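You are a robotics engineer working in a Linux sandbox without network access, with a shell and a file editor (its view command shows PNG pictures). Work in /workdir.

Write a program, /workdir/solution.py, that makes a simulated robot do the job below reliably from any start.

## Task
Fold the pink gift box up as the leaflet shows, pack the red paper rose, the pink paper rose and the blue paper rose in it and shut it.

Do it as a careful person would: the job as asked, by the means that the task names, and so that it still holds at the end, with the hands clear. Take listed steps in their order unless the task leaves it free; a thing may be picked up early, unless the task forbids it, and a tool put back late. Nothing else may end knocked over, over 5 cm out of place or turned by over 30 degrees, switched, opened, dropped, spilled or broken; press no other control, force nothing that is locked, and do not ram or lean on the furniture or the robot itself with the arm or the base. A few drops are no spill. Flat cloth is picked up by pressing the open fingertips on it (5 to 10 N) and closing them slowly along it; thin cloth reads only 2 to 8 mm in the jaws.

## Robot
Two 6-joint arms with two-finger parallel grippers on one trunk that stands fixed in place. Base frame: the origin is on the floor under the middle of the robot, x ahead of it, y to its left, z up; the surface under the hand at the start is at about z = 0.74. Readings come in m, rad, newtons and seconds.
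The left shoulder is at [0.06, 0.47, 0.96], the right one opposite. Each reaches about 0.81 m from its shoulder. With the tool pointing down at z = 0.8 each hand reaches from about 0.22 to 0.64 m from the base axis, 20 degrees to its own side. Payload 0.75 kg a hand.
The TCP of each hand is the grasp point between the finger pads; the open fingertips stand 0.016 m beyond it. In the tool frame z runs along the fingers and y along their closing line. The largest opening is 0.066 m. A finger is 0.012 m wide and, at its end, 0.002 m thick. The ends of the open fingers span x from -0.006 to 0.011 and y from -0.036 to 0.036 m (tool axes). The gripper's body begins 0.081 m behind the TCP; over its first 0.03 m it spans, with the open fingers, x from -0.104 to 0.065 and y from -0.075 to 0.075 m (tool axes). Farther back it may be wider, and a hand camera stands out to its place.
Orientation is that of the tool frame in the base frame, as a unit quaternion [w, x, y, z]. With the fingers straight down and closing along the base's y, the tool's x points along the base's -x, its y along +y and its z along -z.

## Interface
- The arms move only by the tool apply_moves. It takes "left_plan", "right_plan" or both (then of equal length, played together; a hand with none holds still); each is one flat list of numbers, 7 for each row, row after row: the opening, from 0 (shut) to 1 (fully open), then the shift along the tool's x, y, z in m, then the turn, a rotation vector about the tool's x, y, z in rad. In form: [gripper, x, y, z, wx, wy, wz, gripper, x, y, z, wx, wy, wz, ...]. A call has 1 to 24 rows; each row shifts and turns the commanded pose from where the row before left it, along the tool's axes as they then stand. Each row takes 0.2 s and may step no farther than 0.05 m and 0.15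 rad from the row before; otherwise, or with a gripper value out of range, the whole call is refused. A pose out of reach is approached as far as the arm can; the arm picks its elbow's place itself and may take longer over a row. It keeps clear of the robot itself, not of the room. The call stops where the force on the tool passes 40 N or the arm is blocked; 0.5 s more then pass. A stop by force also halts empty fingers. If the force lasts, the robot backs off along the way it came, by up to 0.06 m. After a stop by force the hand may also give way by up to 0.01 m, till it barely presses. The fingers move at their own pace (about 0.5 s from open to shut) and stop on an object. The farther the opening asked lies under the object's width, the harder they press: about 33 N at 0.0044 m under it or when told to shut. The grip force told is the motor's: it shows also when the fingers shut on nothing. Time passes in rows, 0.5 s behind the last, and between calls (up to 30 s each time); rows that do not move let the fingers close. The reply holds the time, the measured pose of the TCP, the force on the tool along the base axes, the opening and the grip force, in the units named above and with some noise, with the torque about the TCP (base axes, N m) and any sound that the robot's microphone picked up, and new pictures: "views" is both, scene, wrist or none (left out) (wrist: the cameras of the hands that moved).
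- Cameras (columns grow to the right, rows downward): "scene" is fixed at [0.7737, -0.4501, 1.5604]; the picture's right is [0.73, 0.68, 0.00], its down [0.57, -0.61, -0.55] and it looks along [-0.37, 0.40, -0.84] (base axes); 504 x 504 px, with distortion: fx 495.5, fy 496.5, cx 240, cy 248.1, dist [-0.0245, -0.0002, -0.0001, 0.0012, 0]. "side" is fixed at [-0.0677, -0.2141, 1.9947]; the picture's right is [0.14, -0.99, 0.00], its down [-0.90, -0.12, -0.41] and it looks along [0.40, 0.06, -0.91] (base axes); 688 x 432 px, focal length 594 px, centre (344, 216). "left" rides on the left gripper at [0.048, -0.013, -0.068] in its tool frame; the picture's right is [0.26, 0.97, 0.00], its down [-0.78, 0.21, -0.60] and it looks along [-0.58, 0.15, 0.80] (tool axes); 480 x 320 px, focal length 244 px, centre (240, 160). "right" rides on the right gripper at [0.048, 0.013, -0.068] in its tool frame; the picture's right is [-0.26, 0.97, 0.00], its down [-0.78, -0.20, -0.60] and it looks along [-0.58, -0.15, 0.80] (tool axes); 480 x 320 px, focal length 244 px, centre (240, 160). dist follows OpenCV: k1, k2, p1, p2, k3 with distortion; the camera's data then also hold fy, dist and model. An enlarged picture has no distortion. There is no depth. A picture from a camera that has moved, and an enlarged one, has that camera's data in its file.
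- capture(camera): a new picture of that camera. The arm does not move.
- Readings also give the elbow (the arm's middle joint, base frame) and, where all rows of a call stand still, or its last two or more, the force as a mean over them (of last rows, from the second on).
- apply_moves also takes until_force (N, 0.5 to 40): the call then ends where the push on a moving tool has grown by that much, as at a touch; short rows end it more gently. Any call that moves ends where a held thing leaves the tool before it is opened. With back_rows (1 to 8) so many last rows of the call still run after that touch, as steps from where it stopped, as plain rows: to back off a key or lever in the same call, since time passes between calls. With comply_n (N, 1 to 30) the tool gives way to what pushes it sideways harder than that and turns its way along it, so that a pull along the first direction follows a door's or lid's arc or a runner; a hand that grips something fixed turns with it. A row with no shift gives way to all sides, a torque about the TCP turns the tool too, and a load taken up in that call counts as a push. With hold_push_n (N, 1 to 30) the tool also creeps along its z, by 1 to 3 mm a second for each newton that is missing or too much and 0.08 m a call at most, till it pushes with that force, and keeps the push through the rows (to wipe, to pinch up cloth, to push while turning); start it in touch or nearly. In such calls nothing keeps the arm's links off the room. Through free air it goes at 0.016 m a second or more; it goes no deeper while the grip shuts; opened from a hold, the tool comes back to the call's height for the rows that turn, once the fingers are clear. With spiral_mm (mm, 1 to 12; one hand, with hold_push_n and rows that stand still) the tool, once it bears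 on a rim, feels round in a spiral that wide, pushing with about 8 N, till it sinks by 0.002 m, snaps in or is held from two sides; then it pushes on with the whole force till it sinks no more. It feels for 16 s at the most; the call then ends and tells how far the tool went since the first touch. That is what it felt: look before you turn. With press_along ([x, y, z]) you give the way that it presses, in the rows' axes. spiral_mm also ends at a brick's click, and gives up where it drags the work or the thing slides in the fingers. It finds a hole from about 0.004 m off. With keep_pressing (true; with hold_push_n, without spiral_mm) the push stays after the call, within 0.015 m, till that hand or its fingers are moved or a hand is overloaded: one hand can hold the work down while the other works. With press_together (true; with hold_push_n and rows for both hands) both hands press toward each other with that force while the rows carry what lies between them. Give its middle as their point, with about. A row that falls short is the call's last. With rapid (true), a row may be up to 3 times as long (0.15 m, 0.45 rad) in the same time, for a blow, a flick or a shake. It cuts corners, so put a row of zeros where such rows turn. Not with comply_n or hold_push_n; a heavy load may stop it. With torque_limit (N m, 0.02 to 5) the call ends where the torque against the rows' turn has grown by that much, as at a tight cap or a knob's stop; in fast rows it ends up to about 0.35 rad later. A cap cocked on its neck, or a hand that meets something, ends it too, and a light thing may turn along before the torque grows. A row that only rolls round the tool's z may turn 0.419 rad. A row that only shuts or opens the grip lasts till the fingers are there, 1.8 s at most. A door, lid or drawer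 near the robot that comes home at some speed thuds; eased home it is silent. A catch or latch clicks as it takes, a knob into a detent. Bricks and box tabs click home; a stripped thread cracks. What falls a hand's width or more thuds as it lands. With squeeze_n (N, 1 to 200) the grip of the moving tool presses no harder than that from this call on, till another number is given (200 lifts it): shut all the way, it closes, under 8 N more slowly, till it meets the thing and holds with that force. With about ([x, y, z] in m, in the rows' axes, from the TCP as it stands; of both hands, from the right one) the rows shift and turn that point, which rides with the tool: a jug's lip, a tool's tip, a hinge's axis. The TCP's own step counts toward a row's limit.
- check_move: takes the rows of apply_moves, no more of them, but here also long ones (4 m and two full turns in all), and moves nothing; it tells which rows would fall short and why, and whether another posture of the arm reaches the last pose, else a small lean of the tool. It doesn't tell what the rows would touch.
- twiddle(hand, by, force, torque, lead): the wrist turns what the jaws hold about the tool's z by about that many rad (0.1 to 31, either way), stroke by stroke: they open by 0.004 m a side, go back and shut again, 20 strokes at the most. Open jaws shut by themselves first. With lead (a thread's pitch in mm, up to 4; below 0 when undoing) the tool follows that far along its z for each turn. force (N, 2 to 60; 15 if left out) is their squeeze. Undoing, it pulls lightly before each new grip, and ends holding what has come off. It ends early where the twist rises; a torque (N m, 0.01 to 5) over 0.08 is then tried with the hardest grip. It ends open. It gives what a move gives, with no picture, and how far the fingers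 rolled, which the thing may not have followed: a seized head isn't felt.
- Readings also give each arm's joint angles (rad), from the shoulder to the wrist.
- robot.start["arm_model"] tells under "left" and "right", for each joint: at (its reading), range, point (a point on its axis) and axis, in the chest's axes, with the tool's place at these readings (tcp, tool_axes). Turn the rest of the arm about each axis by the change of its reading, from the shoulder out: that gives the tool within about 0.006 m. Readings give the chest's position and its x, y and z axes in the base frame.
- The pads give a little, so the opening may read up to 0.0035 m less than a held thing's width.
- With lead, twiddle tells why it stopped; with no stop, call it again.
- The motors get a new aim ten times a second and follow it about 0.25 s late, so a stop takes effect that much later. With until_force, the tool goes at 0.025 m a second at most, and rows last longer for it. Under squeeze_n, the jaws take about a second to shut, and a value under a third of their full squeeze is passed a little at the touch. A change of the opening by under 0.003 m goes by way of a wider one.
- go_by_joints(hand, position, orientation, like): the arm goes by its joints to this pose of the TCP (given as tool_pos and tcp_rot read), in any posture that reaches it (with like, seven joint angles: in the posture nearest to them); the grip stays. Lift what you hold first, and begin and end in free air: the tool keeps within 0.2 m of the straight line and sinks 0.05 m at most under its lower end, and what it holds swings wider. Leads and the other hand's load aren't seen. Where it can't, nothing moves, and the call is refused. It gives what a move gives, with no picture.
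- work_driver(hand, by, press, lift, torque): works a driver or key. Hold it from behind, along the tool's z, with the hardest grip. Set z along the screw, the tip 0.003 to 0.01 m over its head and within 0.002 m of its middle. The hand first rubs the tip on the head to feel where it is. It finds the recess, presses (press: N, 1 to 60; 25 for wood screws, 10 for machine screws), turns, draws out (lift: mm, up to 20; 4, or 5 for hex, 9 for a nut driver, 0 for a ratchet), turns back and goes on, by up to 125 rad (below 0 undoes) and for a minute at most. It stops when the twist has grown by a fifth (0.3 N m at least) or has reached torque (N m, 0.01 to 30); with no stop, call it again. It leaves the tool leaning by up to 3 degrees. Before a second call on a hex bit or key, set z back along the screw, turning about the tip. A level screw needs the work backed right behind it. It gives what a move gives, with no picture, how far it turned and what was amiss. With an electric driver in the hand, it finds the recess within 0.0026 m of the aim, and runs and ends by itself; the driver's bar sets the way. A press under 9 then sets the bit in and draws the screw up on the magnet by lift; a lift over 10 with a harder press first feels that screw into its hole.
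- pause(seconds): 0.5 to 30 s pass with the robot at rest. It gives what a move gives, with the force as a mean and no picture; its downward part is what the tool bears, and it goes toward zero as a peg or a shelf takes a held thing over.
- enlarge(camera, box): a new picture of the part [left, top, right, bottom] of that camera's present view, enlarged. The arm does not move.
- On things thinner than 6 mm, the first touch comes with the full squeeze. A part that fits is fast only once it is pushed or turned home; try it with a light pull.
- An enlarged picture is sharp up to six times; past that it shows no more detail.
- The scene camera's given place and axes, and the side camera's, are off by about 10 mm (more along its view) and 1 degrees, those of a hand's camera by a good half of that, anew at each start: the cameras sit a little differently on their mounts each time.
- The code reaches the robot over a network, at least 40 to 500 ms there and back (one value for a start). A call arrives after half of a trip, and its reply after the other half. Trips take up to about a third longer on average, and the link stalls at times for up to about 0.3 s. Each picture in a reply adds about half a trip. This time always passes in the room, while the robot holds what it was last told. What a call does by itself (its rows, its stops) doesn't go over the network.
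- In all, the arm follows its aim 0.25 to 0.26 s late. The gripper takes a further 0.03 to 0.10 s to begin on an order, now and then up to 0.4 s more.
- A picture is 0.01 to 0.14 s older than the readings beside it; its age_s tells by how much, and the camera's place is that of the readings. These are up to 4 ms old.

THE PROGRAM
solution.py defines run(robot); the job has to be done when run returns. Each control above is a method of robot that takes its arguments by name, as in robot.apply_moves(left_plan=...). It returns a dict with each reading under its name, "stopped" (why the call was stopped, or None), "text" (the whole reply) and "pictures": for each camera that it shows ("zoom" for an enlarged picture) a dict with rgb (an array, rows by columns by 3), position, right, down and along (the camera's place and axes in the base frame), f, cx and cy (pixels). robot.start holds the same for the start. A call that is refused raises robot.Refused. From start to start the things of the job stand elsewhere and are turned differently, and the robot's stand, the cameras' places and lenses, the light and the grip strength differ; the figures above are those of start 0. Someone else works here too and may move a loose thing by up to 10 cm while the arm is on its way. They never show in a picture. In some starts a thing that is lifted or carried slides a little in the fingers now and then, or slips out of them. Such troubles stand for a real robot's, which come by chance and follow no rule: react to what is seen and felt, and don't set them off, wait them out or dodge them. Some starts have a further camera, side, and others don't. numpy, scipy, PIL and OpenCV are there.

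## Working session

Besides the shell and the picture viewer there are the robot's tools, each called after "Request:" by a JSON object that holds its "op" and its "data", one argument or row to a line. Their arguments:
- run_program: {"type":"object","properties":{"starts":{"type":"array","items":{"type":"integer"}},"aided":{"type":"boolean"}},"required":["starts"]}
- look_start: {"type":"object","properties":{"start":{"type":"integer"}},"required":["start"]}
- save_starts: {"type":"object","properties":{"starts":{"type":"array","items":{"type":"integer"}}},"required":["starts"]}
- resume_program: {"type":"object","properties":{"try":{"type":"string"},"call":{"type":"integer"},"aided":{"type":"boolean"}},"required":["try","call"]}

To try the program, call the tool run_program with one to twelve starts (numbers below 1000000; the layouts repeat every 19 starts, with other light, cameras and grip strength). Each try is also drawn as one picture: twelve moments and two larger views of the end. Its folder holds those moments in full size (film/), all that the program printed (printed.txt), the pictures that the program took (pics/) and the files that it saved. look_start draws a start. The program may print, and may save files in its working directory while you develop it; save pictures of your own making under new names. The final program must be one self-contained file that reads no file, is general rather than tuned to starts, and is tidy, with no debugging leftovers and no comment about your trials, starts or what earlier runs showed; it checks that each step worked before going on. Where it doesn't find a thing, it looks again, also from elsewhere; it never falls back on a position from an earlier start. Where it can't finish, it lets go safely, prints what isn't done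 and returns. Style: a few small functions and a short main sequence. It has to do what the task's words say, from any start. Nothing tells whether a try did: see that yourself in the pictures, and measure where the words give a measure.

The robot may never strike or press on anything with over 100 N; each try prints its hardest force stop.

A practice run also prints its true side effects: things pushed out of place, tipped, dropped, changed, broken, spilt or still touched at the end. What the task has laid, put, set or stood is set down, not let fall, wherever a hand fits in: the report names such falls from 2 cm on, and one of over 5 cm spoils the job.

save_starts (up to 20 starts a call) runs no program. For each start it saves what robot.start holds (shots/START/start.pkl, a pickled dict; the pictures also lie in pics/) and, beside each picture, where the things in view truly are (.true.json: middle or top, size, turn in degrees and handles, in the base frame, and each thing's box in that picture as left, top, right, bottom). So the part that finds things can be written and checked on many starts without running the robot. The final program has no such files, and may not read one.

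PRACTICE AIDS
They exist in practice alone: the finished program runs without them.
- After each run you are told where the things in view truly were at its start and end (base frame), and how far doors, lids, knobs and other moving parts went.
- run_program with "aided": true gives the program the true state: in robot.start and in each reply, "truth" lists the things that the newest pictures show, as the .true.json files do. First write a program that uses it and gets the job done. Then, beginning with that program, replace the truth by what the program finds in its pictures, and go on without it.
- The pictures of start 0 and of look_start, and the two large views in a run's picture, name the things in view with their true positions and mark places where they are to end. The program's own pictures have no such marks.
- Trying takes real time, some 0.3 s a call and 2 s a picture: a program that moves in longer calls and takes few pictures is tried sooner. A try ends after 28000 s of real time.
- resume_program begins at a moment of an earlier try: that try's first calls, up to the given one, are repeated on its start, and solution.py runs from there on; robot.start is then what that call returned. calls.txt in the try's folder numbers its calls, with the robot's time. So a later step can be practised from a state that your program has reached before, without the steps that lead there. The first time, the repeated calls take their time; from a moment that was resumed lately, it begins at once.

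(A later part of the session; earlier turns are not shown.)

Request:
{"op": "run_program", "data": {
  "starts": [0,1,2,4,5,6,9,10,13,17],
  "aided": true
}}

```text
start 0: the program ran to its end; ended at 2870 s after 1454 calls; force stops 11, the hardest at 40 N; side effects: none; picture: runs/075_start0/film.png
truly, at the start (base frame, m): pink gift box middle [0.386, -0.134, 0.741], turned -158.0 degrees; paper rose middle [0.442, 0.074, 0.753], turned -66.0 degrees; pink gift box inside top [0.387, -0.136, 0.743], turned -158.0 degrees; paper rose middle [0.301, 0.122, 0.754], turned -75.0 degrees; paper rose middle [0.585, 0.011, 0.754], turned 98.0 degrees; pink gift box back wall middle [0.424, -0.225, 0.741], turned to -0.0 degrees (shut 90.0, open 0.0); pink gift box right side middle [0.3, -0.17, 0.741], turned to 0.0 degrees (shut 90.0, open 0.0); pink gift box right back ear middle [0.338, -0.26, 0.741], turned to 0.0 degrees (shut 90.0, open 0.0); pink gift box left side middle [0.472, -0.099, 0.741], turned to 0.0 degrees (shut 90.0, open 0.0); pink gift box left back ear middle [0.509, -0.189, 0.741], turned to 0.0 degrees (shut 90.0, open 0.0); pink gift box front wall middle [0.349, -0.043, 0.741], turned to -0.0 degrees (shut 90.0, open 0.0); pink gift box right front ear middle [0.262, -0.077, 0.741], turned to -0.0 degrees (shut 90.0, open 0.0); pink gift box lid middle [0.459, -0.311, 0.741], turned to 0.0 degrees (shut 90.0, open 0.0); pink gift box wall top middle [0.339, -0.02, 0.741], turned to 0.0 degrees (shut 90.0, open 0.0); pink gift box right lid wing middle [0.383, -0.345, 0.741], turned to 0.0 degrees (shut 90.0, open 0.0); glue applicator middle [0.47, 0.225, 0.804], turned -90.0 degrees
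truly, at the end (base frame, m): pink gift box middle [0.307, -0.051, 0.741], turned 179.0 degrees; paper rose middle [0.281, -0.102, 0.756], turned -64.0 degrees; pink gift box inside top [0.307, -0.052, 0.743], turned 179.0 degrees; paper rose middle [0.328, -0.066, 0.757], turned 172.0 degrees; paper rose middle [0.288, -0.026, 0.757], turned 21.0 degrees; fringed pompom middle [0.34, 0.25, 0.751], turned 90.0 degrees; glue applicator middle [0.47, 0.225, 0.804], turned -90.0 degrees; dotted tin lid middle [0.425, 0.375, 0.752], turned -90.0 degrees; loop petal middle [0.329, 0.5, 0.751], turned -6.0 degrees; pink gift box wall top middle [0.308, 0.023, 0.785], turned to 81.9 degrees (shut 90.0, open 0.0); pink gift box front wall middle [0.308, 0.026, 0.763], turned to 89.4 degrees (shut 90.0, open 0.0); pink gift box right front ear middle [0.264, 0.023, 0.762], turned to 89.6 degrees (shut 90.0, open 0.0); pink gift box inner wall middle [0.308, 0.019, 0.764], turned to 97.0 degrees (shut 90.0, open 0.0); loop petal middle [0.339, 0.57, 0.751], turned 7.0 degrees; pink gift box left front ear middle [0.352, 0.022, 0.763], turned to 89.5 degrees (shut 90.0, open 0.0); pink gift box lid flap middle [0.308, 0.015, 0.763], turned to 84.9 degrees (shut 90.0, open 0.0)
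truly, parts that move: pink gift box back wall turns from 90 (shut) to 0 (open) degrees: -0 at the start, -1.5 to 90.6 on the way, 87.3 at the end; pink gift box right side turns from 90 (shut) to 0 (open) degrees: 0 at the start, 0 to 158.6 on the way, 91.5 at the end; pink gift box right back ear turns from 90 (shut) to 0 (open) degrees: 0 at the start, -71.3 to 150.5 on the way, 89.4 at the end; pink gift box left side turns from 90 (shut) to 0 (open) degrees: 0 at the start, 0 to 147.4 on the way, 89.5 at the end; pink gift box left back ear turns from 90 (shut) to 0 (open) degrees: 0 at the start, -27.1 to 148.9 on the way, 89.6 at the end; pink gift box front wall turns from 90 (shut) to 0 (open) degrees: -0 at the start, -0.2 to 90.7 on the way, 89.4 at the end; pink gift box right front ear turns from 90 (shut) to 0 (open) degrees: -0 at the start, -71.4 to 149.6 on the way, 89.6 at the end; pink gift box lid turns from 90 (shut) to 0 (open) degrees: 0 at the start, -0.4 to 94.7 on the way, 94.7 at the end

start 1: the program ran to its end; ended at 2175 s after 1142 calls; force stops 9, the hardest at 45 N; side effects: none; picture: runs/075_start1/film.png
truly, at the start (base frame, m): pink gift box middle [0.354, -0.061, 0.741], turned 171.0 degrees; paper rose middle [0.533, 0.154, 0.753], turned -14.0 degrees; pink gift box inside top [0.354, -0.063, 0.743], turned 171.0 degrees; paper rose middle [0.345, 0.172, 0.754], turned 61.0 degrees; paper rose middle [0.631, 0.075, 0.754], turned 99.0 degrees; glue applicator middle [0.52, 0.275, 0.804], turned -90.0 degrees; fringed pompom middle [0.39, 0.3, 0.751], turned 90.0 degrees; pink gift box inner wall middle [0.378, 0.084, 0.741], turned to 0.0 degrees (shut 90.0, open 0.0); pink gift box wall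 top middle [0.374, 0.06, 0.741], turned to 0.0 degrees (shut 90.0, open 0.0); pink gift box back wall middle [0.338, -0.158, 0.741], turned to -0.0 degrees (shut 90.0, open 0.0); pink gift box right back ear middle [0.247, -0.143, 0.741], turned to 0.0 degrees (shut 90.0, open 0.0); pink gift box front wall middle [0.37, 0.036, 0.741], turned to -0.0 degrees (shut 90.0, open 0.0); pink gift box right front ear middle [0.278, 0.052, 0.741], turned to -0.0 degrees (shut 90.0, open 0.0); pink gift box right side middle [0.262, -0.047, 0.741], turned to -0.0 degrees (shut 90.0, open 0.0); pink gift box left back ear middle [0.43, -0.173, 0.741], turned to 0.0 degrees (shut 90.0, open 0.0); pink gift box lid middle [0.324, -0.25, 0.741], turned to 0.0 degrees (shut 90.0, open 0.0)
truly, at the end (base frame, m): pink gift box middle [0.306, -0.049, 0.741], turned -179.0 degrees; paper rose middle [0.283, -0.088, 0.756], turned -41.0 degrees; pink gift box inside top [0.306, -0.051, 0.743], turned -179.0 degrees; paper rose middle [0.331, -0.057, 0.757], turned -28.0 degrees; paper rose middle [0.288, -0.025, 0.757], turned 1.0 degrees; fringed pompom middle [0.39, 0.3, 0.751], turned 90.0 degrees; glue applicator middle [0.52, 0.275, 0.804], turned -90.0 degrees; dotted tin lid middle [0.475, 0.425, 0.752], turned -90.0 degrees; pink gift box wall top middle [0.305, 0.025, 0.785], turned to 85.7 degrees (shut 90.0, open 0.0); pink gift box front wall middle [0.305, 0.028, 0.763], turned to 89.3 degrees (shut 90.0, open 0.0); loop petal middle [0.379, 0.55, 0.751], turned -6.0 degrees; pink gift box inner wall middle [0.306, 0.021, 0.764], turned to 93.3 degrees (shut 90.0, open 0.0); pink gift box right front ear middle [0.261, 0.024, 0.763], turned to 89.5 degrees (shut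 90.0, open 0.0); pink gift box left front ear middle [0.35, 0.025, 0.763], turned to 89.5 degrees (shut 90.0, open 0.0); pink gift box lid flap middle [0.306, 0.016, 0.768], turned to 86.6 degrees (shut 90.0, open 0.0); pink gift box back wall middle [0.307, -0.127, 0.763], turned to 87.1 degrees (shut 90.0, open 0.0)
truly, parts that move: pink gift box inner wall turns from 90 (shut) to 0 (open) degrees: 0 at the start, -0.4 to 125.4 on the way, 93.3 at the end; pink gift box wall top turns from 90 (shut) to 0 (open) degrees: 0 at the start, -0.1 to 88.3 on the way, 85.7 at the end; pink gift box back wall turns from 90 (shut) to 0 (open) degrees: -0 at the start, -1.2 to 90.5 on the way, 87.1 at the end; pink gift box right back ear turns from 90 (shut) to 0 (open) degrees: 0 at the start, -77.6 to 150.2 on the way, 89.3 at the end; pink gift box front wall turns from 90 (shut) to 0 (open) degrees: -0 at the start, -0.2 to 90.6 on the way, 89.3 at the end; pink gift box right front ear turns from 90 (shut) to 0 (open) degrees: -0 at the start, -77 to 149.7 on the way, 89.5 at the end; pink gift box right side turns from 90 (shut) to 0 (open) degrees: -0 at the start, -0 to 162.2 on the way, 89.8 at the end; pink gift box left back ear turns from 90 (shut) to 0 (open) degrees: 0 at the start, -10.2 to 149.5 on the way, 89.3 at the end

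start 2: the program ran to its end; ended at 2677 s after 1288 calls; force stops 10, the hardest at 40 N; side effects: none; picture: runs/075_start2/film.png
truly, at the start (base frame, m): pink gift box middle [0.437, -0.123, 0.741], turned -154.0 degrees; paper rose middle [0.306, 0.073, 0.753], turned 98.0 degrees; pink gift box inside top [0.437, -0.125, 0.743], turned -154.0 degrees; paper rose middle [0.374, 0.205, 0.754], turned -127.0 degrees; paper rose middle [0.558, 0.195, 0.754], turned -92.0 degrees; glue applicator middle [0.52, 0.275, 0.804], turned -90.0 degrees; fringed pompom middle [0.39, 0.3, 0.751], turned 90.0 degrees; pink gift box right side middle [0.353, -0.164, 0.741], turned to 0.0 degrees (shut 90.0, open 0.0); pink gift box right front ear middle [0.309, -0.073, 0.741], turned to -0.0 degrees (shut 90.0, open 0.0); pink gift box front wall middle [0.394, -0.035, 0.741], turned to -0.0 degrees (shut 90.0, open 0.0); pink gift box wall top middle [0.383, -0.012, 0.741], turned to 0.0 degrees (shut 90.0, open 0.0); pink gift box inner wall middle [0.372, 0.01, 0.741], turned to 0.0 degrees (shut 90.0, open 0.0); pink gift box right back ear middle [0.395, -0.252, 0.741], turned to 0.0 degrees (shut 90.0, open 0.0); pink gift box back wall middle [0.479, -0.212, 0.741], turned to -0.0 degrees (shut 90.0, open 0.0); pink gift box left side middle [0.521, -0.083, 0.741], turned to 0.0 degrees (shut 90.0, open 0.0); pink gift box left front ear middle [0.477, 0.007, 0.741], turned to -0.0 degrees (shut 90.0, open 0.0)
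truly, at the end (base frame, m): pink gift box middle [0.318, -0.05, 0.741], turned 180.0 degrees; paper rose middle [0.302, -0.094, 0.756], turned 71.0 degrees; pink gift box inside top [0.318, -0.052, 0.743], turned 180.0 degrees; paper rose middle [0.337, -0.06, 0.757], turned -141.0 degrees; paper rose middle [0.301, -0.027, 0.757], turned 121.0 degrees; fringed pompom middle [0.39, 0.3, 0.751], turned 90.0 degrees; glue applicator middle [0.52, 0.275, 0.804], turned -90.0 degrees; dotted tin lid middle [0.475, 0.425, 0.752], turned -90.0 degrees; pink gift box wall top middle [0.318, 0.024, 0.784], turned to 91.1 degrees (shut 90.0, open 0.0); loop petal middle [0.379, 0.55, 0.751], turned -6.0 degrees; pink gift box front wall middle [0.318, 0.027, 0.763], turned to 89.3 degrees (shut 90.0, open 0.0); pink gift box right front ear middle [0.274, 0.024, 0.762], turned to 89.6 degrees (shut 90.0, open 0.0); pink gift box inner wall middle [0.318, 0.02, 0.763], turned to 88.0 degrees (shut 90.0, open 0.0); pink gift box left front ear middle [0.363, 0.023, 0.763], turned to 89.5 degrees (shut 90.0, open 0.0); pink gift box lid flap middle [0.318, 0.015, 0.765], turned to 85.9 degrees (shut 90.0, open 0.0); pink gift box back wall middle [0.317, -0.128, 0.763], turned to 87.1 degrees (shut 90.0, open 0.0)
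truly, parts that move: pink gift box right side turns from 90 (shut) to 0 (open) degrees: 0 at the start, 0 to 157.4 on the way, 91.4 at the end; pink gift box right front ear turns from 90 (shut) to 0 (open) degrees: -0 at the start, -67.7 to 150.1 on the way, 89.6 at the end; pink gift box front wall turns from 90 (shut) to 0 (open) degrees: -0 at the start, -0.2 to 90.7 on the way, 89.3 at the end; pink gift box wall top turns from 90 (shut) to 0 (open) degrees: 0 at the start, -1 to 94.6 on the way, 91.1 at the end; pink gift box inner wall turns from 90 (shut) to 0 (open) degrees: 0 at the start, -0.1 to 129.3 on the way, 88 at the end; pink gift box right back ear turns from 90 (shut) to 0 (open) degrees: 0 at the start, -67.7 to 150 on the way, 89.4 at the end; pink gift box back wall turns from 90 (shut) to 0 (open) degrees: -0 at the start, -1.7 to 90.5 on the way, 87.1 at the end; pink gift box left side turns from 90 (shut) to 0 (open) degrees: 0 at the start, 0 to 143.8 on the way, 89.3 at the end

start 4: the program ran to its end; ended at 2463 s after 1387 calls; force stops 5, the hardest at 40 N; side effects: none; picture: runs/075_start4/film.png
truly, at the start (base frame, m): pink gift box middle [0.349, -0.161, 0.741], turned 141.0 degrees; paper rose middle [0.321, 0.098, 0.753], turned 72.0 degrees; pink gift box inside top [0.348, -0.162, 0.743], turned 141.0 degrees; paper rose middle [0.493, 0.058, 0.754], turned -173.0 degrees; paper rose middle [0.535, -0.016, 0.754], turned -56.0 degrees; glue applicator middle [0.42, 0.175, 0.804], turned -90.0 degrees; pink gift box right front ear middle [0.34, -0.024, 0.741], turned to -0.0 degrees (shut 90.0, open 0.0); pink gift box left side middle [0.422, -0.219, 0.741], turned to -0.0 degrees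 (shut 90.0, open 0.0); fringed pompom middle [0.29, 0.2, 0.751], turned 90.0 degrees; pink gift box back wall middle [0.288, -0.237, 0.741], turned to -0.0 degrees (shut 90.0, open 0.0); pink gift box front wall middle [0.411, -0.084, 0.741], turned to -0.0 degrees (shut 90.0, open 0.0); pink gift box left back ear middle [0.36, -0.295, 0.741], turned to 0.0 degrees (shut 90.0, open 0.0); pink gift box left front ear middle [0.485, -0.141, 0.741], turned to -0.0 degrees (shut 90.0, open 0.0); pink gift box right side middle [0.277, -0.102, 0.741], turned to 0.0 degrees (shut 90.0, open 0.0); pink gift box inner wall middle [0.442, -0.046, 0.741], turned to 0.0 degrees (shut 90.0, open 0.0); pink gift box wall top middle [0.427, -0.065, 0.741], turned to 0.0 degrees (shut 90.0, open 0.0)
truly, at the end (base frame, m): pink gift box middle [0.307, -0.05, 0.741], turned -180.0 degrees; paper rose middle [0.444, 0.254, 0.753], turned 41.0 degrees; pink gift box inside top [0.307, -0.052, 0.743], turned -180.0 degrees; paper rose middle [0.553, 0.06, 0.754], turned 5.0 degrees; pink gift box lid flap middle [0.308, -0.259, 0.884], turned to 62.6 degrees (shut 90.0, open 0.0); glue applicator middle [0.42, 0.175, 0.804], turned -96.0 degrees; fringed pompom middle [0.29, 0.2, 0.751], turned 90.0 degrees; dotted tin lid middle [0.375, 0.325, 0.752], turned -90.0 degrees; pink gift box lid middle [0.308, -0.211, 0.819], turned to -0.1 degrees (shut 90.0, open 0.0); pink gift box right lid wing middle [0.244, -0.203, 0.833], turned to 101.5 degrees (shut 90.0, open 0.0); pink gift box left lid wing middle [0.373, -0.202, 0.833], turned to 98.5 degrees (shut 90.0, open 0.0); loop petal middle [0.279, 0.45, 0.751], turned -6.0 degrees; loop petal middle [0.449, 0.45, 0.751], turned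 5.0 degrees; loop petal middle [0.289, 0.52, 0.751], turned 7.0 degrees; loop petal middle [0.374, 0.525, 0.751], turned -4.0 degrees; pink gift box wall top middle [0.307, 0.024, 0.785], turned to 82.0 degrees (shut 90.0, open 0.0)
truly, parts that move: pink gift box right front ear turns from 90 (shut) to 0 (open) degrees: -0 at the start, -76 to 149.9 on the way, 89.6 at the end; pink gift box left side turns from 90 (shut) to 0 (open) degrees: -0 at the start, -0 to 150.3 on the way, 89.4 at the end; pink gift box back wall turns from 90 (shut) to 0 (open) degrees: -0 at the start, -1 to 90.1 on the way, 42.6 at the end; pink gift box front wall turns from 90 (shut) to 0 (open) degrees: -0 at the start, -0.2 to 90.7 on the way, 89.4 at the end; pink gift box left back ear turns from 90 (shut) to 0 (open) degrees: 0 at the start, -36.5 to 148.3 on the way, 86.5 at the end; pink gift box left front ear turns from 90 (shut) to 0 (open) degrees: -0 at the start, -35.8 to 148 on the way, 89.5 at the end; pink gift box right side turns from 90 (shut) to 0 (open) degrees: 0 at the start, 0 to 159.9 on the way, 91 at the end; pink gift box inner wall turns from 90 (shut) to 0 (open) degrees: 0 at the start, -0.2 to 131.7 on the way, 96.9 at the end

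start 5: the program ran to its end; ended at 2034 s after 1058 calls; force stops 4, the hardest at 40 N; side effects: none; picture: runs/075_start5/film.png
truly, at the start (base frame, m): pink gift box middle [0.256, -0.019, 0.741], turned 172.0 degrees; paper rose middle [0.459, 0.146, 0.753], turned 35.0 degrees; pink gift box inside top [0.256, -0.02, 0.743], turned 172.0 degrees; paper rose middle [0.299, 0.269, 0.754], turned -168.0 degrees; paper rose middle [0.455, 0.272, 0.754], turned 84.0 degrees; glue applicator middle [0.42, 0.375, 0.804], turned -90.0 degrees; fringed pompom middle [0.29, 0.4, 0.751], turned 90.0 degrees; dotted tin lid middle [0.375, 0.525, 0.752], turned -90.0 degrees; pink gift box front wall middle [0.27, 0.079, 0.741], turned to -0.0 degrees (shut 90.0, open 0.0); pink gift box left side middle [0.348, -0.031, 0.741], turned to -0.0 degrees (shut 90.0, open 0.0); pink gift box wall top middle [0.273, 0.103, 0.741], turned to 0.0 degrees (shut 90.0, open 0.0); pink gift box left front ear middle [0.362, 0.068, 0.741], turned to -0.0 degrees (shut 90.0, open 0.0); pink gift box inner wall middle [0.276, 0.128, 0.741], turned to 0.0 degrees (shut 90.0, open 0.0); pink gift box right side middle [0.164, -0.006, 0.741], turned to -0.0 degrees (shut 90.0, open 0.0); pink gift box right front ear middle [0.178, 0.094, 0.741], turned to -0.0 degrees (shut 90.0, open 0.0); pink gift box back wall middle [0.243, -0.116, 0.741], turned to -0.0 degrees (shut 90.0, open 0.0)
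truly, at the end (base frame, m): pink gift box middle [0.297, -0.049, 0.741], turned -179.0 degrees; paper rose middle [0.279, -0.091, 0.756], turned -60.0 degrees; pink gift box inside top [0.297, -0.051, 0.743], turned -179.0 degrees; paper rose middle [0.319, -0.058, 0.757], turned 59.0 degrees; paper rose middle [0.277, -0.024, 0.757], turned 95.0 degrees; glue applicator middle [0.42, 0.375, 0.804], turned -90.0 degrees; fringed pompom middle [0.29, 0.4, 0.751], turned 90.0 degrees; dotted tin lid middle [0.375, 0.525, 0.752], turned -90.0 degrees; pink gift box wall top middle [0.296, 0.024, 0.784], turned to 91.5 degrees (shut 90.0, open 0.0); pink gift box front wall middle [0.296, 0.027, 0.763], turned to 89.3 degrees (shut 90.0, open 0.0); pink gift box left front ear middle [0.341, 0.025, 0.763], turned to 89.5 degrees (shut 90.0, open 0.0); pink gift box inner wall middle [0.296, 0.02, 0.763], turned to 87.6 degrees (shut 90.0, open 0.0); pink gift box lid flap middle [0.296, 0.016, 0.767], turned to 86.4 degrees (shut 90.0, open 0.0); pink gift box right front ear middle [0.252, 0.023, 0.762], turned to 89.6 degrees (shut 90.0, open 0.0); pink gift box back wall middle [0.299, -0.127, 0.763], turned to 87.1 degrees (shut 90.0, open 0.0); pink gift box right back ear middle [0.252, -0.124, 0.762], turned to 89.4 degrees (shut 90.0, open 0.0)
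truly, parts that move: pink gift box front wall turns from 90 (shut) to 0 (open) degrees: -0 at the start, -0.2 to 90.7 on the way, 89.3 at the end; pink gift box left side turns from 90 (shut) to 0 (open) degrees: -0 at the start, -0 to 153 on the way, 89.6 at the end; pink gift box wall top turns from 90 (shut) to 0 (open) degrees: 0 at the start, -1.1 to 94.6 on the way, 91.5 at the end; pink gift box left front ear turns from 90 (shut) to 0 (open) degrees: -0 at the start, -45.2 to 148 on the way, 89.5 at the end; pink gift box inner wall turns from 90 (shut) to 0 (open) degrees: 0 at the start, 0 to 134.1 on the way, 87.6 at the end; pink gift box right side turns from 90 (shut) to 0 (open) degrees: -0 at the start, -0 to 161.5 on the way, 91.3 at the end; pink gift box right front ear turns from 90 (shut) to 0 (open) degrees: -0 at the start, -78.7 to 149.8 on the way, 89.6 at the end; pink gift box back wall turns from 90 (shut) to 0 (open) degrees: -0 at the start, -0.9 to 90.6 on the way, 87.1 at the end

start 6: the program ran to its end; ended at 2233 s after 1226 calls; force stops 1, the hardest at 40 N; side effects: none; picture: runs/075_start6/film.png
truly, at the start (base frame, m): pink gift box middle [0.443, -0.084, 0.741], turned 171.0 degrees; paper rose middle [0.269, 0.103, 0.753], turned -23.0 degrees; pink gift box inside top [0.442, -0.086, 0.743], turned 171.0 degrees; paper rose middle [0.362, 0.202, 0.754], turned 82.0 degrees; paper rose middle [0.511, 0.16, 0.754], turned 73.0 degrees; glue applicator middle [0.42, 0.275, 0.804], turned -90.0 degrees; pink gift box right side middle [0.351, -0.07, 0.741], turned to 0.0 degrees (shut 90.0, open 0.0); pink gift box right front ear middle [0.366, 0.029, 0.741], turned to -0.0 degrees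 (shut 90.0, open 0.0); pink gift box right back ear middle [0.336, -0.167, 0.741], turned to 0.0 degrees (shut 90.0, open 0.0); pink gift box front wall middle [0.458, 0.013, 0.741], turned to -0.0 degrees (shut 90.0, open 0.0); pink gift box back wall middle [0.428, -0.181, 0.741], turned to -0.0 degrees (shut 90.0, open 0.0); pink gift box wall top middle [0.461, 0.037, 0.741], turned to 0.0 degrees (shut 90.0, open 0.0); fringed pompom middle [0.29, 0.3, 0.751], turned 90.0 degrees; pink gift box inner wall middle [0.465, 0.062, 0.741], turned to 0.0 degrees (shut 90.0, open 0.0); pink gift box left side middle [0.535, -0.098, 0.741], turned to 0.0 degrees (shut 90.0, open 0.0); pink gift box right lid wing middle [0.331, -0.264, 0.741], turned to 0.0 degrees (shut 90.0, open 0.0)
truly, at the end (base frame, m): pink gift box middle [0.305, -0.051, 0.741], turned 178.0 degrees; paper rose middle [0.286, -0.098, 0.756], turned 23.0 degrees; pink gift box inside top [0.305, -0.053, 0.743], turned 178.0 degrees; paper rose middle [0.325, -0.062, 0.757], turned -6.0 degrees; paper rose middle [0.284, -0.029, 0.757], turned -26.0 degrees; glue applicator middle [0.42, 0.275, 0.804], turned -90.0 degrees; fringed pompom middle [0.29, 0.3, 0.751], turned 90.0 degrees; dotted tin lid middle [0.375, 0.425, 0.752], turned -90.0 degrees; pink gift box wall top middle [0.308, 0.023, 0.785], turned to 79.8 degrees (shut 90.0, open 0.0); loop petal middle [0.279, 0.55, 0.751], turned -6.0 degrees; pink gift box front wall middle [0.308, 0.026, 0.763], turned to 89.4 degrees (shut 90.0, open 0.0); pink gift box inner wall middle [0.307, 0.019, 0.764], turned to 99.1 degrees (shut 90.0, open 0.0); pink gift box left front ear middle [0.352, 0.021, 0.763], turned to 89.5 degrees (shut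 90.0, open 0.0); pink gift box lid flap middle [0.307, 0.014, 0.766], turned to 86.0 degrees (shut 90.0, open 0.0); pink gift box back wall middle [0.302, -0.128, 0.763], turned to 87.2 degrees (shut 90.0, open 0.0); loop petal middle [0.449, 0.55, 0.751], turned 5.0 degrees
truly, parts that move: pink gift box right side turns from 90 (shut) to 0 (open) degrees: 0 at the start, 0 to 160.8 on the way, 90.6 at the end; pink gift box right front ear turns from 90 (shut) to 0 (open) degrees: -0 at the start, -77.8 to 149.4 on the way, 89.6 at the end; pink gift box right back ear turns from 90 (shut) to 0 (open) degrees: 0 at the start, -77.8 to 150.3 on the way, 89.4 at the end; pink gift box front wall turns from 90 (shut) to 0 (open) degrees: -0 at the start, -0.2 to 90.6 on the way, 89.4 at the end; pink gift box back wall turns from 90 (shut) to 0 (open) degrees: -0 at the start, -1.1 to 90.6 on the way, 87.2 at the end; pink gift box wall top turns from 90 (shut) to 0 (open) degrees: 0 at the start, 0 to 82.3 on the way, 79.8 at the end; pink gift box inner wall turns from 90 (shut) to 0 (open) degrees: 0 at the start, -0.8 to 126.2 on the way, 99.1 at the end; pink gift box left side turns from 90 (shut) to 0 (open) degrees: 0 at the start, 0 to 144.5 on the way, 89.2 at the end

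start 9: the program ran to its end; ended at 2462 s after 1312 calls; force stops 8, the hardest at 40 N; side effects: none; picture: runs/075_start9/film.png
truly, at the start (base frame, m): pink gift box middle [0.44, -0.1, 0.741], turned -165.0 degrees; paper rose middle [0.536, 0.14, 0.753], turned 145.0 degrees; pink gift box inside top [0.44, -0.102, 0.743], turned -165.0 degrees; paper rose middle [0.458, 0.225, 0.754], turned 116.0 degrees; paper rose middle [0.322, 0.282, 0.754], turned 125.0 degrees; glue applicator middle [0.47, 0.325, 0.804], turned -90.0 degrees; pink gift box right front ear middle [0.325, -0.027, 0.741], turned to -0.0 degrees (shut 90.0, open 0.0); pink gift box front wall middle [0.415, -0.005, 0.741], turned to -0.0 degrees (shut 90.0, open 0.0); pink gift box wall top middle [0.409, 0.019, 0.741], turned to 0.0 degrees (shut 90.0, open 0.0); pink gift box right side middle [0.35, -0.124, 0.741], turned to 0.0 degrees (shut 90.0, open 0.0); pink gift box inner wall middle [0.402, 0.043, 0.741], turned to 0.0 degrees (shut 90.0, open 0.0); fringed pompom middle [0.34, 0.35, 0.751], turned 90.0 degrees; dotted tin lid middle [0.425, 0.475, 0.752], turned -90.0 degrees; pink gift box left front ear middle [0.504, 0.02, 0.741], turned to -0.0 degrees (shut 90.0, open 0.0); pink gift box right back ear middle [0.375, -0.218, 0.741], turned to 0.0 degrees (shut 90.0, open 0.0); pink gift box left side middle [0.53, -0.077, 0.741], turned to 0.0 degrees (shut 90.0, open 0.0)
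truly, at the end (base frame, m): pink gift box middle [0.299, -0.049, 0.741], turned -179.0 degrees; paper rose middle [0.282, -0.092, 0.756], turned 133.0 degrees; pink gift box inside top [0.299, -0.051, 0.743], turned -179.0 degrees; paper rose middle [0.319, -0.059, 0.757], turned 21.0 degrees; paper rose middle [0.277, -0.029, 0.757], turned -7.0 degrees; glue applicator middle [0.47, 0.325, 0.804], turned -90.0 degrees; fringed pompom middle [0.34, 0.35, 0.751], turned 90.0 degrees; dotted tin lid middle [0.425, 0.475, 0.752], turned -90.0 degrees; pink gift box wall top middle [0.298, 0.024, 0.785], turned to 80.8 degrees (shut 90.0, open 0.0); pink gift box front wall middle [0.298, 0.027, 0.763], turned to 89.4 degrees (shut 90.0, open 0.0); pink gift box left front ear middle [0.343, 0.025, 0.763], turned to 89.5 degrees (shut 90.0, open 0.0); pink gift box inner wall middle [0.298, 0.02, 0.764], turned to 98.1 degrees (shut 90.0, open 0.0); pink gift box right front ear middle [0.254, 0.023, 0.763], turned to 89.6 degrees (shut 90.0, open 0.0); pink gift box lid flap middle [0.298, 0.016, 0.765], turned to 86.0 degrees (shut 90.0, open 0.0); pink gift box back wall middle [0.301, -0.127, 0.763], turned to 87.2 degrees (shut 90.0, open 0.0); pink gift box right back ear middle [0.254, -0.124, 0.763], turned to 89.4 degrees (shut 90.0, open 0.0)
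truly, parts that move: pink gift box right front ear turns from 90 (shut) to 0 (open) degrees: -0 at the start, -76.3 to 150.6 on the way, 89.6 at the end; pink gift box front wall turns from 90 (shut) to 0 (open) degrees: -0 at the start, -0.2 to 90.7 on the way, 89.4 at the end; pink gift box wall top turns from 90 (shut) to 0 (open) degrees: 0 at the start, -1.2 to 83.2 on the way, 80.8 at the end; pink gift box right side turns from 90 (shut) to 0 (open) degrees: 0 at the start, 0 to 162 on the way, 90.8 at the end; pink gift box inner wall turns from 90 (shut) to 0 (open) degrees: 0 at the start, -0.3 to 128.4 on the way, 98.1 at the end; pink gift box left front ear turns from 90 (shut) to 0 (open) degrees: -0 at the start, -15 to 150.2 on the way, 89.5 at the end; pink gift box right back ear turns from 90 (shut) to 0 (open) degrees: 0 at the start, -76.8 to 149.1 on the way, 89.4 at the end; pink gift box left side turns from 90 (shut) to 0 (open) degrees: 0 at the start, 0 to 143.4 on the way, 89.2 at the end

start 10: the program ran to its end; ended at 1931 s after 1057 calls; force stops 6, the hardest at 40 N; side effects: none; picture: runs/075_start10/film.png
truly, at the start (base frame, m): pink gift box middle [0.441, -0.213, 0.741], turned 169.0 degrees; paper rose middle [0.362, 0.158, 0.753], turned -142.0 degrees; pink gift box inside top [0.44, -0.214, 0.743], turned 169.0 degrees; paper rose middle [0.389, -0.002, 0.754], turned 136.0 degrees; paper rose middle [0.534, 0.107, 0.754], turned -138.0 degrees; pink gift box right side middle [0.349, -0.194, 0.741], turned to 0.0 degrees (shut 90.0, open 0.0); pink gift box right front ear middle [0.369, -0.096, 0.741], turned to -0.0 degrees (shut 90.0, open 0.0); pink gift box front wall middle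 [0.46, -0.116, 0.741], turned to -0.0 degrees (shut 90.0, open 0.0); pink gift box right back ear middle [0.33, -0.29, 0.741], turned to 0.0 degrees (shut 90.0, open 0.0); glue applicator middle [0.47, 0.225, 0.804], turned -90.0 degrees; pink gift box wall top middle [0.465, -0.092, 0.741], turned to 0.0 degrees (shut 90.0, open 0.0); pink gift box back wall middle [0.421, -0.309, 0.741], turned to -0.0 degrees (shut 90.0, open 0.0); pink gift box inner wall middle [0.47, -0.068, 0.741], turned to 0.0 degrees (shut 90.0, open 0.0); pink gift box left side middle [0.532, -0.231, 0.741], turned to 0.0 degrees (shut 90.0, open 0.0); pink gift box left front ear middle [0.552, -0.133, 0.741], turned to -0.0 degrees (shut 90.0, open 0.0); fringed pompom middle [0.34, 0.25, 0.751], turned 90.0 degrees
truly, at the end (base frame, m): pink gift box middle [0.303, -0.044, 0.741], turned -179.0 degrees; paper rose middle [0.284, -0.085, 0.756], turned -155.0 degrees; pink gift box inside top [0.303, -0.046, 0.743], turned -179.0 degrees; paper rose middle [0.323, -0.049, 0.757], turned 123.0 degrees; paper rose middle [0.284, -0.02, 0.757], turned 122.0 degrees; fringed pompom middle [0.34, 0.25, 0.751], turned 90.0 degrees; glue applicator middle [0.47, 0.225, 0.804], turned -90.0 degrees; dotted tin lid middle [0.425, 0.375, 0.752], turned -90.0 degrees; loop petal middle [0.329, 0.5, 0.751], turned -6.0 degrees; pink gift box wall top middle [0.302, 0.029, 0.785], turned to 88.7 degrees (shut 90.0, open 0.0); pink gift box front wall middle [0.302, 0.033, 0.763], turned to 89.3 degrees (shut 90.0, open 0.0); pink gift box left front ear middle [0.347, 0.03, 0.763], turned to 89.5 degrees (shut 90.0, open 0.0); pink gift box inner wall middle [0.302, 0.025, 0.763], turned to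 90.4 degrees (shut 90.0, open 0.0); pink gift box right front ear middle [0.258, 0.029, 0.763], turned to 89.6 degrees (shut 90.0, open 0.0); pink gift box lid flap middle [0.302, 0.021, 0.768], turned to 86.7 degrees (shut 90.0, open 0.0); loop petal middle [0.339, 0.57, 0.751], turned 7.0 degrees
truly, parts that move: pink gift box right side turns from 90 (shut) to 0 (open) degrees: 0 at the start, 0 to 161.8 on the way, 90.7 at the end; pink gift box right front ear turns from 90 (shut) to 0 (open) degrees: -0 at the start, -75.7 to 149.5 on the way, 89.6 at the end; pink gift box front wall turns from 90 (shut) to 0 (open) degrees: -0 at the start, -0.2 to 90.7 on the way, 89.3 at the end; pink gift box right back ear turns from 90 (shut) to 0 (open) degrees: 0 at the start, -76.2 to 148.9 on the way, 89.4 at the end; pink gift box wall top turns from 90 (shut) to 0 (open) degrees: 0 at the start, -1 to 91.7 on the way, 88.7 at the end; pink gift box back wall turns from 90 (shut) to 0 (open) degrees: -0 at the start, -1.1 to 90.5 on the way, 87.1 at the end; pink gift box inner wall turns from 90 (shut) to 0 (open) degrees: 0 at the start, -0.3 to 132 on the way, 90.4 at the end; pink gift box left side turns from 90 (shut) to 0 (open) degrees: 0 at the start, 0 to 151 on the way, 89.2 at the end

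start 13: the program ran to its end; ended at 1185 s after 639 calls; force stops 6, the hardest at 40 N; side effects: none; picture: runs/075_start13/film.png
truly, at the start (base frame, m): pink gift box middle [0.394, -0.141, 0.741], turned 164.0 degrees; paper rose middle [0.291, 0.074, 0.753], turned -27.0 degrees; pink gift box inside top [0.394, -0.142, 0.743], turned 164.0 degrees; paper rose middle [0.36, 0.1, 0.754], turned 174.0 degrees; paper rose middle [0.426, 0.196, 0.754], turned 34.0 degrees; glue applicator middle [0.42, 0.275, 0.804], turned -90.0 degrees; fringed pompom middle [0.29, 0.3, 0.751], turned 90.0 degrees; pink gift box right side middle [0.305, -0.114, 0.741], turned to 0.0 degrees (shut 90.0, open 0.0); pink gift box right back ear middle [0.278, -0.208, 0.741], turned to 0.0 degrees (shut 90.0, open 0.0); pink gift box back wall middle [0.367, -0.235, 0.741], turned to -0.0 degrees (shut 90.0, open 0.0); pink gift box right front ear middle [0.333, -0.018, 0.741], turned to -0.0 degrees (shut 90.0, open 0.0); dotted tin lid middle [0.375, 0.425, 0.752], turned -90.0 degrees; pink gift box front wall middle [0.422, -0.046, 0.741], turned to -0.0 degrees (shut 90.0, open 0.0); pink gift box left side middle [0.484, -0.167, 0.741], turned to 0.0 degrees (shut 90.0, open 0.0); pink gift box right lid wing middle [0.26, -0.304, 0.741], turned to 0.0 degrees (shut 90.0, open 0.0); pink gift box wall top middle [0.429, -0.022, 0.741], turned to 0.0 degrees (shut 90.0, open 0.0)
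truly, at the end (base frame, m): pink gift box middle [0.4, -0.086, 0.742], turned 176.0 degrees; paper rose middle [0.488, 0.136, 0.753], turned 21.0 degrees; pink gift box inside top [0.4, -0.088, 0.743], turned 176.0 degrees; paper rose middle [0.337, 0.197, 0.754], turned 160.0 degrees; paper rose middle [0.426, 0.196, 0.754], turned 34.0 degrees; glue applicator middle [0.42, 0.275, 0.804], turned -90.0 degrees; fringed pompom middle [0.29, 0.3, 0.751], turned 90.0 degrees; pink gift box lid flap middle [0.382, -0.365, 0.742], turned to 0.7 degrees (shut 90.0, open 0.0); dotted tin lid middle [0.375, 0.425, 0.752], turned -90.0 degrees; pink gift box right lid wing middle [0.305, -0.274, 0.742], turned to 1.1 degrees (shut 90.0, open 0.0); pink gift box lid middle [0.388, -0.277, 0.742], turned to -0.0 degrees (shut 90.0, open 0.0); pink gift box left lid wing middle [0.471, -0.285, 0.742], turned to 0.8 degrees (shut 90.0, open 0.0); pink gift box right back ear middle [0.31, -0.174, 0.764], turned to -35.9 degrees (shut 90.0, open 0.0); loop petal middle [0.279, 0.55, 0.751], turned -6.0 degrees; pink gift box back wall middle [0.394, -0.184, 0.742], turned to -0.0 degrees (shut 90.0, open 0.0); pink gift box inner wall middle [0.41, 0.061, 0.742], turned to -0.1 degrees (shut 90.0, open 0.0)
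truly, parts that move: pink gift box right side turns from 90 (shut) to 0 (open) degrees: 0 at the start, 0 to 158.7 on the way, 93.6 at the end; pink gift box right back ear turns from 90 (shut) to 0 (open) degrees: 0 at the start, -71.7 to 0.6 on the way, -35.9 at the end; pink gift box back wall turns from 90 (shut) to 0 (open) degrees: -0 at the start, -0.1 to 0.3 on the way, -0 at the end; pink gift box right front ear turns from 90 (shut) to 0 (open) degrees: -0 at the start, -71.8 to 0.5 on the way, -35.8 at the end; pink gift box front wall turns from 90 (shut) to 0 (open) degrees: -0 at the start, -0 to 1 on the way, 0.7 at the end; pink gift box left side turns from 90 (shut) to 0 (open) degrees: 0 at the start, 0 to 150.4 on the way, 88.3 at the end; pink gift box right lid wing turns from 90 (shut) to 0 (open) degrees: 0 at the start, 0 to 1.1 on the way, 1.1 at the end; pink gift box wall top turns from 90 (shut) to 0 (open) degrees: 0 at the start, -0.1 to 0 on the way, -0.1 at the end

start 17: the program ran to its end; ended at 3663 s after 1601 calls; force stops 8, the hardest at 40 N; side effects: none; picture: runs/075_start17/film.png
truly, at the start (base frame, m): pink gift box middle [0.417, -0.24, 0.741], turned -154.0 degrees; paper rose middle [0.431, -0.021, 0.753], turned -141.0 degrees; pink gift box inside top [0.418, -0.241, 0.743], turned -154.0 degrees; paper rose middle [0.515, -0.011, 0.754], turned 148.0 degrees; paper rose middle [0.403, 0.092, 0.754], turned 16.0 degrees; glue applicator middle [0.47, 0.175, 0.804], turned -90.0 degrees; pink gift box front wall middle [0.375, -0.151, 0.741], turned to -0.0 degrees (shut 90.0, open 0.0); pink gift box right front ear middle [0.29, -0.189, 0.741], turned to -0.0 degrees (shut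 90.0, open 0.0); pink gift box right side middle [0.333, -0.28, 0.741], turned to 0.0 degrees (shut 90.0, open 0.0); pink gift box wall top middle [0.364, -0.129, 0.741], turned to 0.0 degrees (shut 90.0, open 0.0); pink gift box inner wall middle [0.353, -0.107, 0.741], turned to 0.0 degrees (shut 90.0, open 0.0); fringed pompom middle [0.34, 0.2, 0.751], turned 90.0 degrees; pink gift box left front ear middle [0.458, -0.109, 0.741], turned to -0.0 degrees (shut 90.0, open 0.0); pink gift box left side middle [0.501, -0.199, 0.741], turned to 0.0 degrees (shut 90.0, open 0.0); pink gift box back wall middle [0.46, -0.328, 0.741], turned to -0.0 degrees (shut 90.0, open 0.0); pink gift box right back ear middle [0.376, -0.368, 0.741], turned to 0.0 degrees (shut 90.0, open 0.0)
truly, at the end (base frame, m): pink gift box middle [0.303, -0.052, 0.741], turned -180.0 degrees; paper rose middle [0.285, -0.097, 0.756], turned -154.0 degrees; pink gift box inside top [0.303, -0.053, 0.743], turned -180.0 degrees; paper rose middle [0.324, -0.059, 0.757], turned 98.0 degrees; paper rose middle [0.283, -0.03, 0.757], turned -59.0 degrees; fringed pompom middle [0.34, 0.2, 0.751], turned 90.0 degrees; glue applicator middle [0.47, 0.175, 0.804], turned -99.0 degrees; dotted tin lid middle [0.425, 0.325, 0.752], turned -90.0 degrees; pink gift box wall top middle [0.303, 0.022, 0.784], turned to 91.3 degrees (shut 90.0, open 0.0); loop petal middle [0.499, 0.45, 0.751], turned 5.0 degrees; pink gift box front wall middle [0.303, 0.025, 0.763], turned to 89.3 degrees (shut 90.0, open 0.0); pink gift box inner wall middle [0.303, 0.018, 0.763], turned to 87.8 degrees (shut 90.0, open 0.0); pink gift box left front ear middle [0.347, 0.022, 0.763], turned to 89.6 degrees (shut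 90.0, open 0.0); pink gift box lid flap middle [0.303, 0.014, 0.766], turned to 85.9 degrees (shut 90.0, open 0.0); pink gift box back wall middle [0.304, -0.129, 0.763], turned to 87.2 degrees (shut 90.0, open 0.0); pink gift box right back ear middle [0.257, -0.125, 0.762], turned to 89.4 degrees (shut 90.0, open 0.0)
truly, parts that move: pink gift box front wall turns from 90 (shut) to 0 (open) degrees: -0 at the start, -0.2 to 90.7 on the way, 89.3 at the end; pink gift box right front ear turns from 90 (shut) to 0 (open) degrees: -0 at the start, -78.7 to 149.3 on the way, 89.6 at the end; pink gift box right side turns from 90 (shut) to 0 (open) degrees: 0 at the start, 0 to 161 on the way, 91.5 at the end; pink gift box wall top turns from 90 (shut) to 0 (open) degrees: 0 at the start, -1.4 to 95 on the way, 91.3 at the end; pink gift box inner wall turns from 90 (shut) to 0 (open) degrees: 0 at the start, -0.4 to 136.1 on the way, 87.8 at the end; pink gift box left front ear turns from 90 (shut) to 0 (open) degrees: -0 at the start, -74.9 to 149.1 on the way, 89.6 at the end; pink gift box left side turns from 90 (shut) to 0 (open) degrees: 0 at the start, -0.1 to 161.5 on the way, 90.8 at the end; pink gift box back wall turns from 90 (shut) to 0 (open) degrees: -0 at the start, -1.2 to 90.6 on the way, 87.2 at the end
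```

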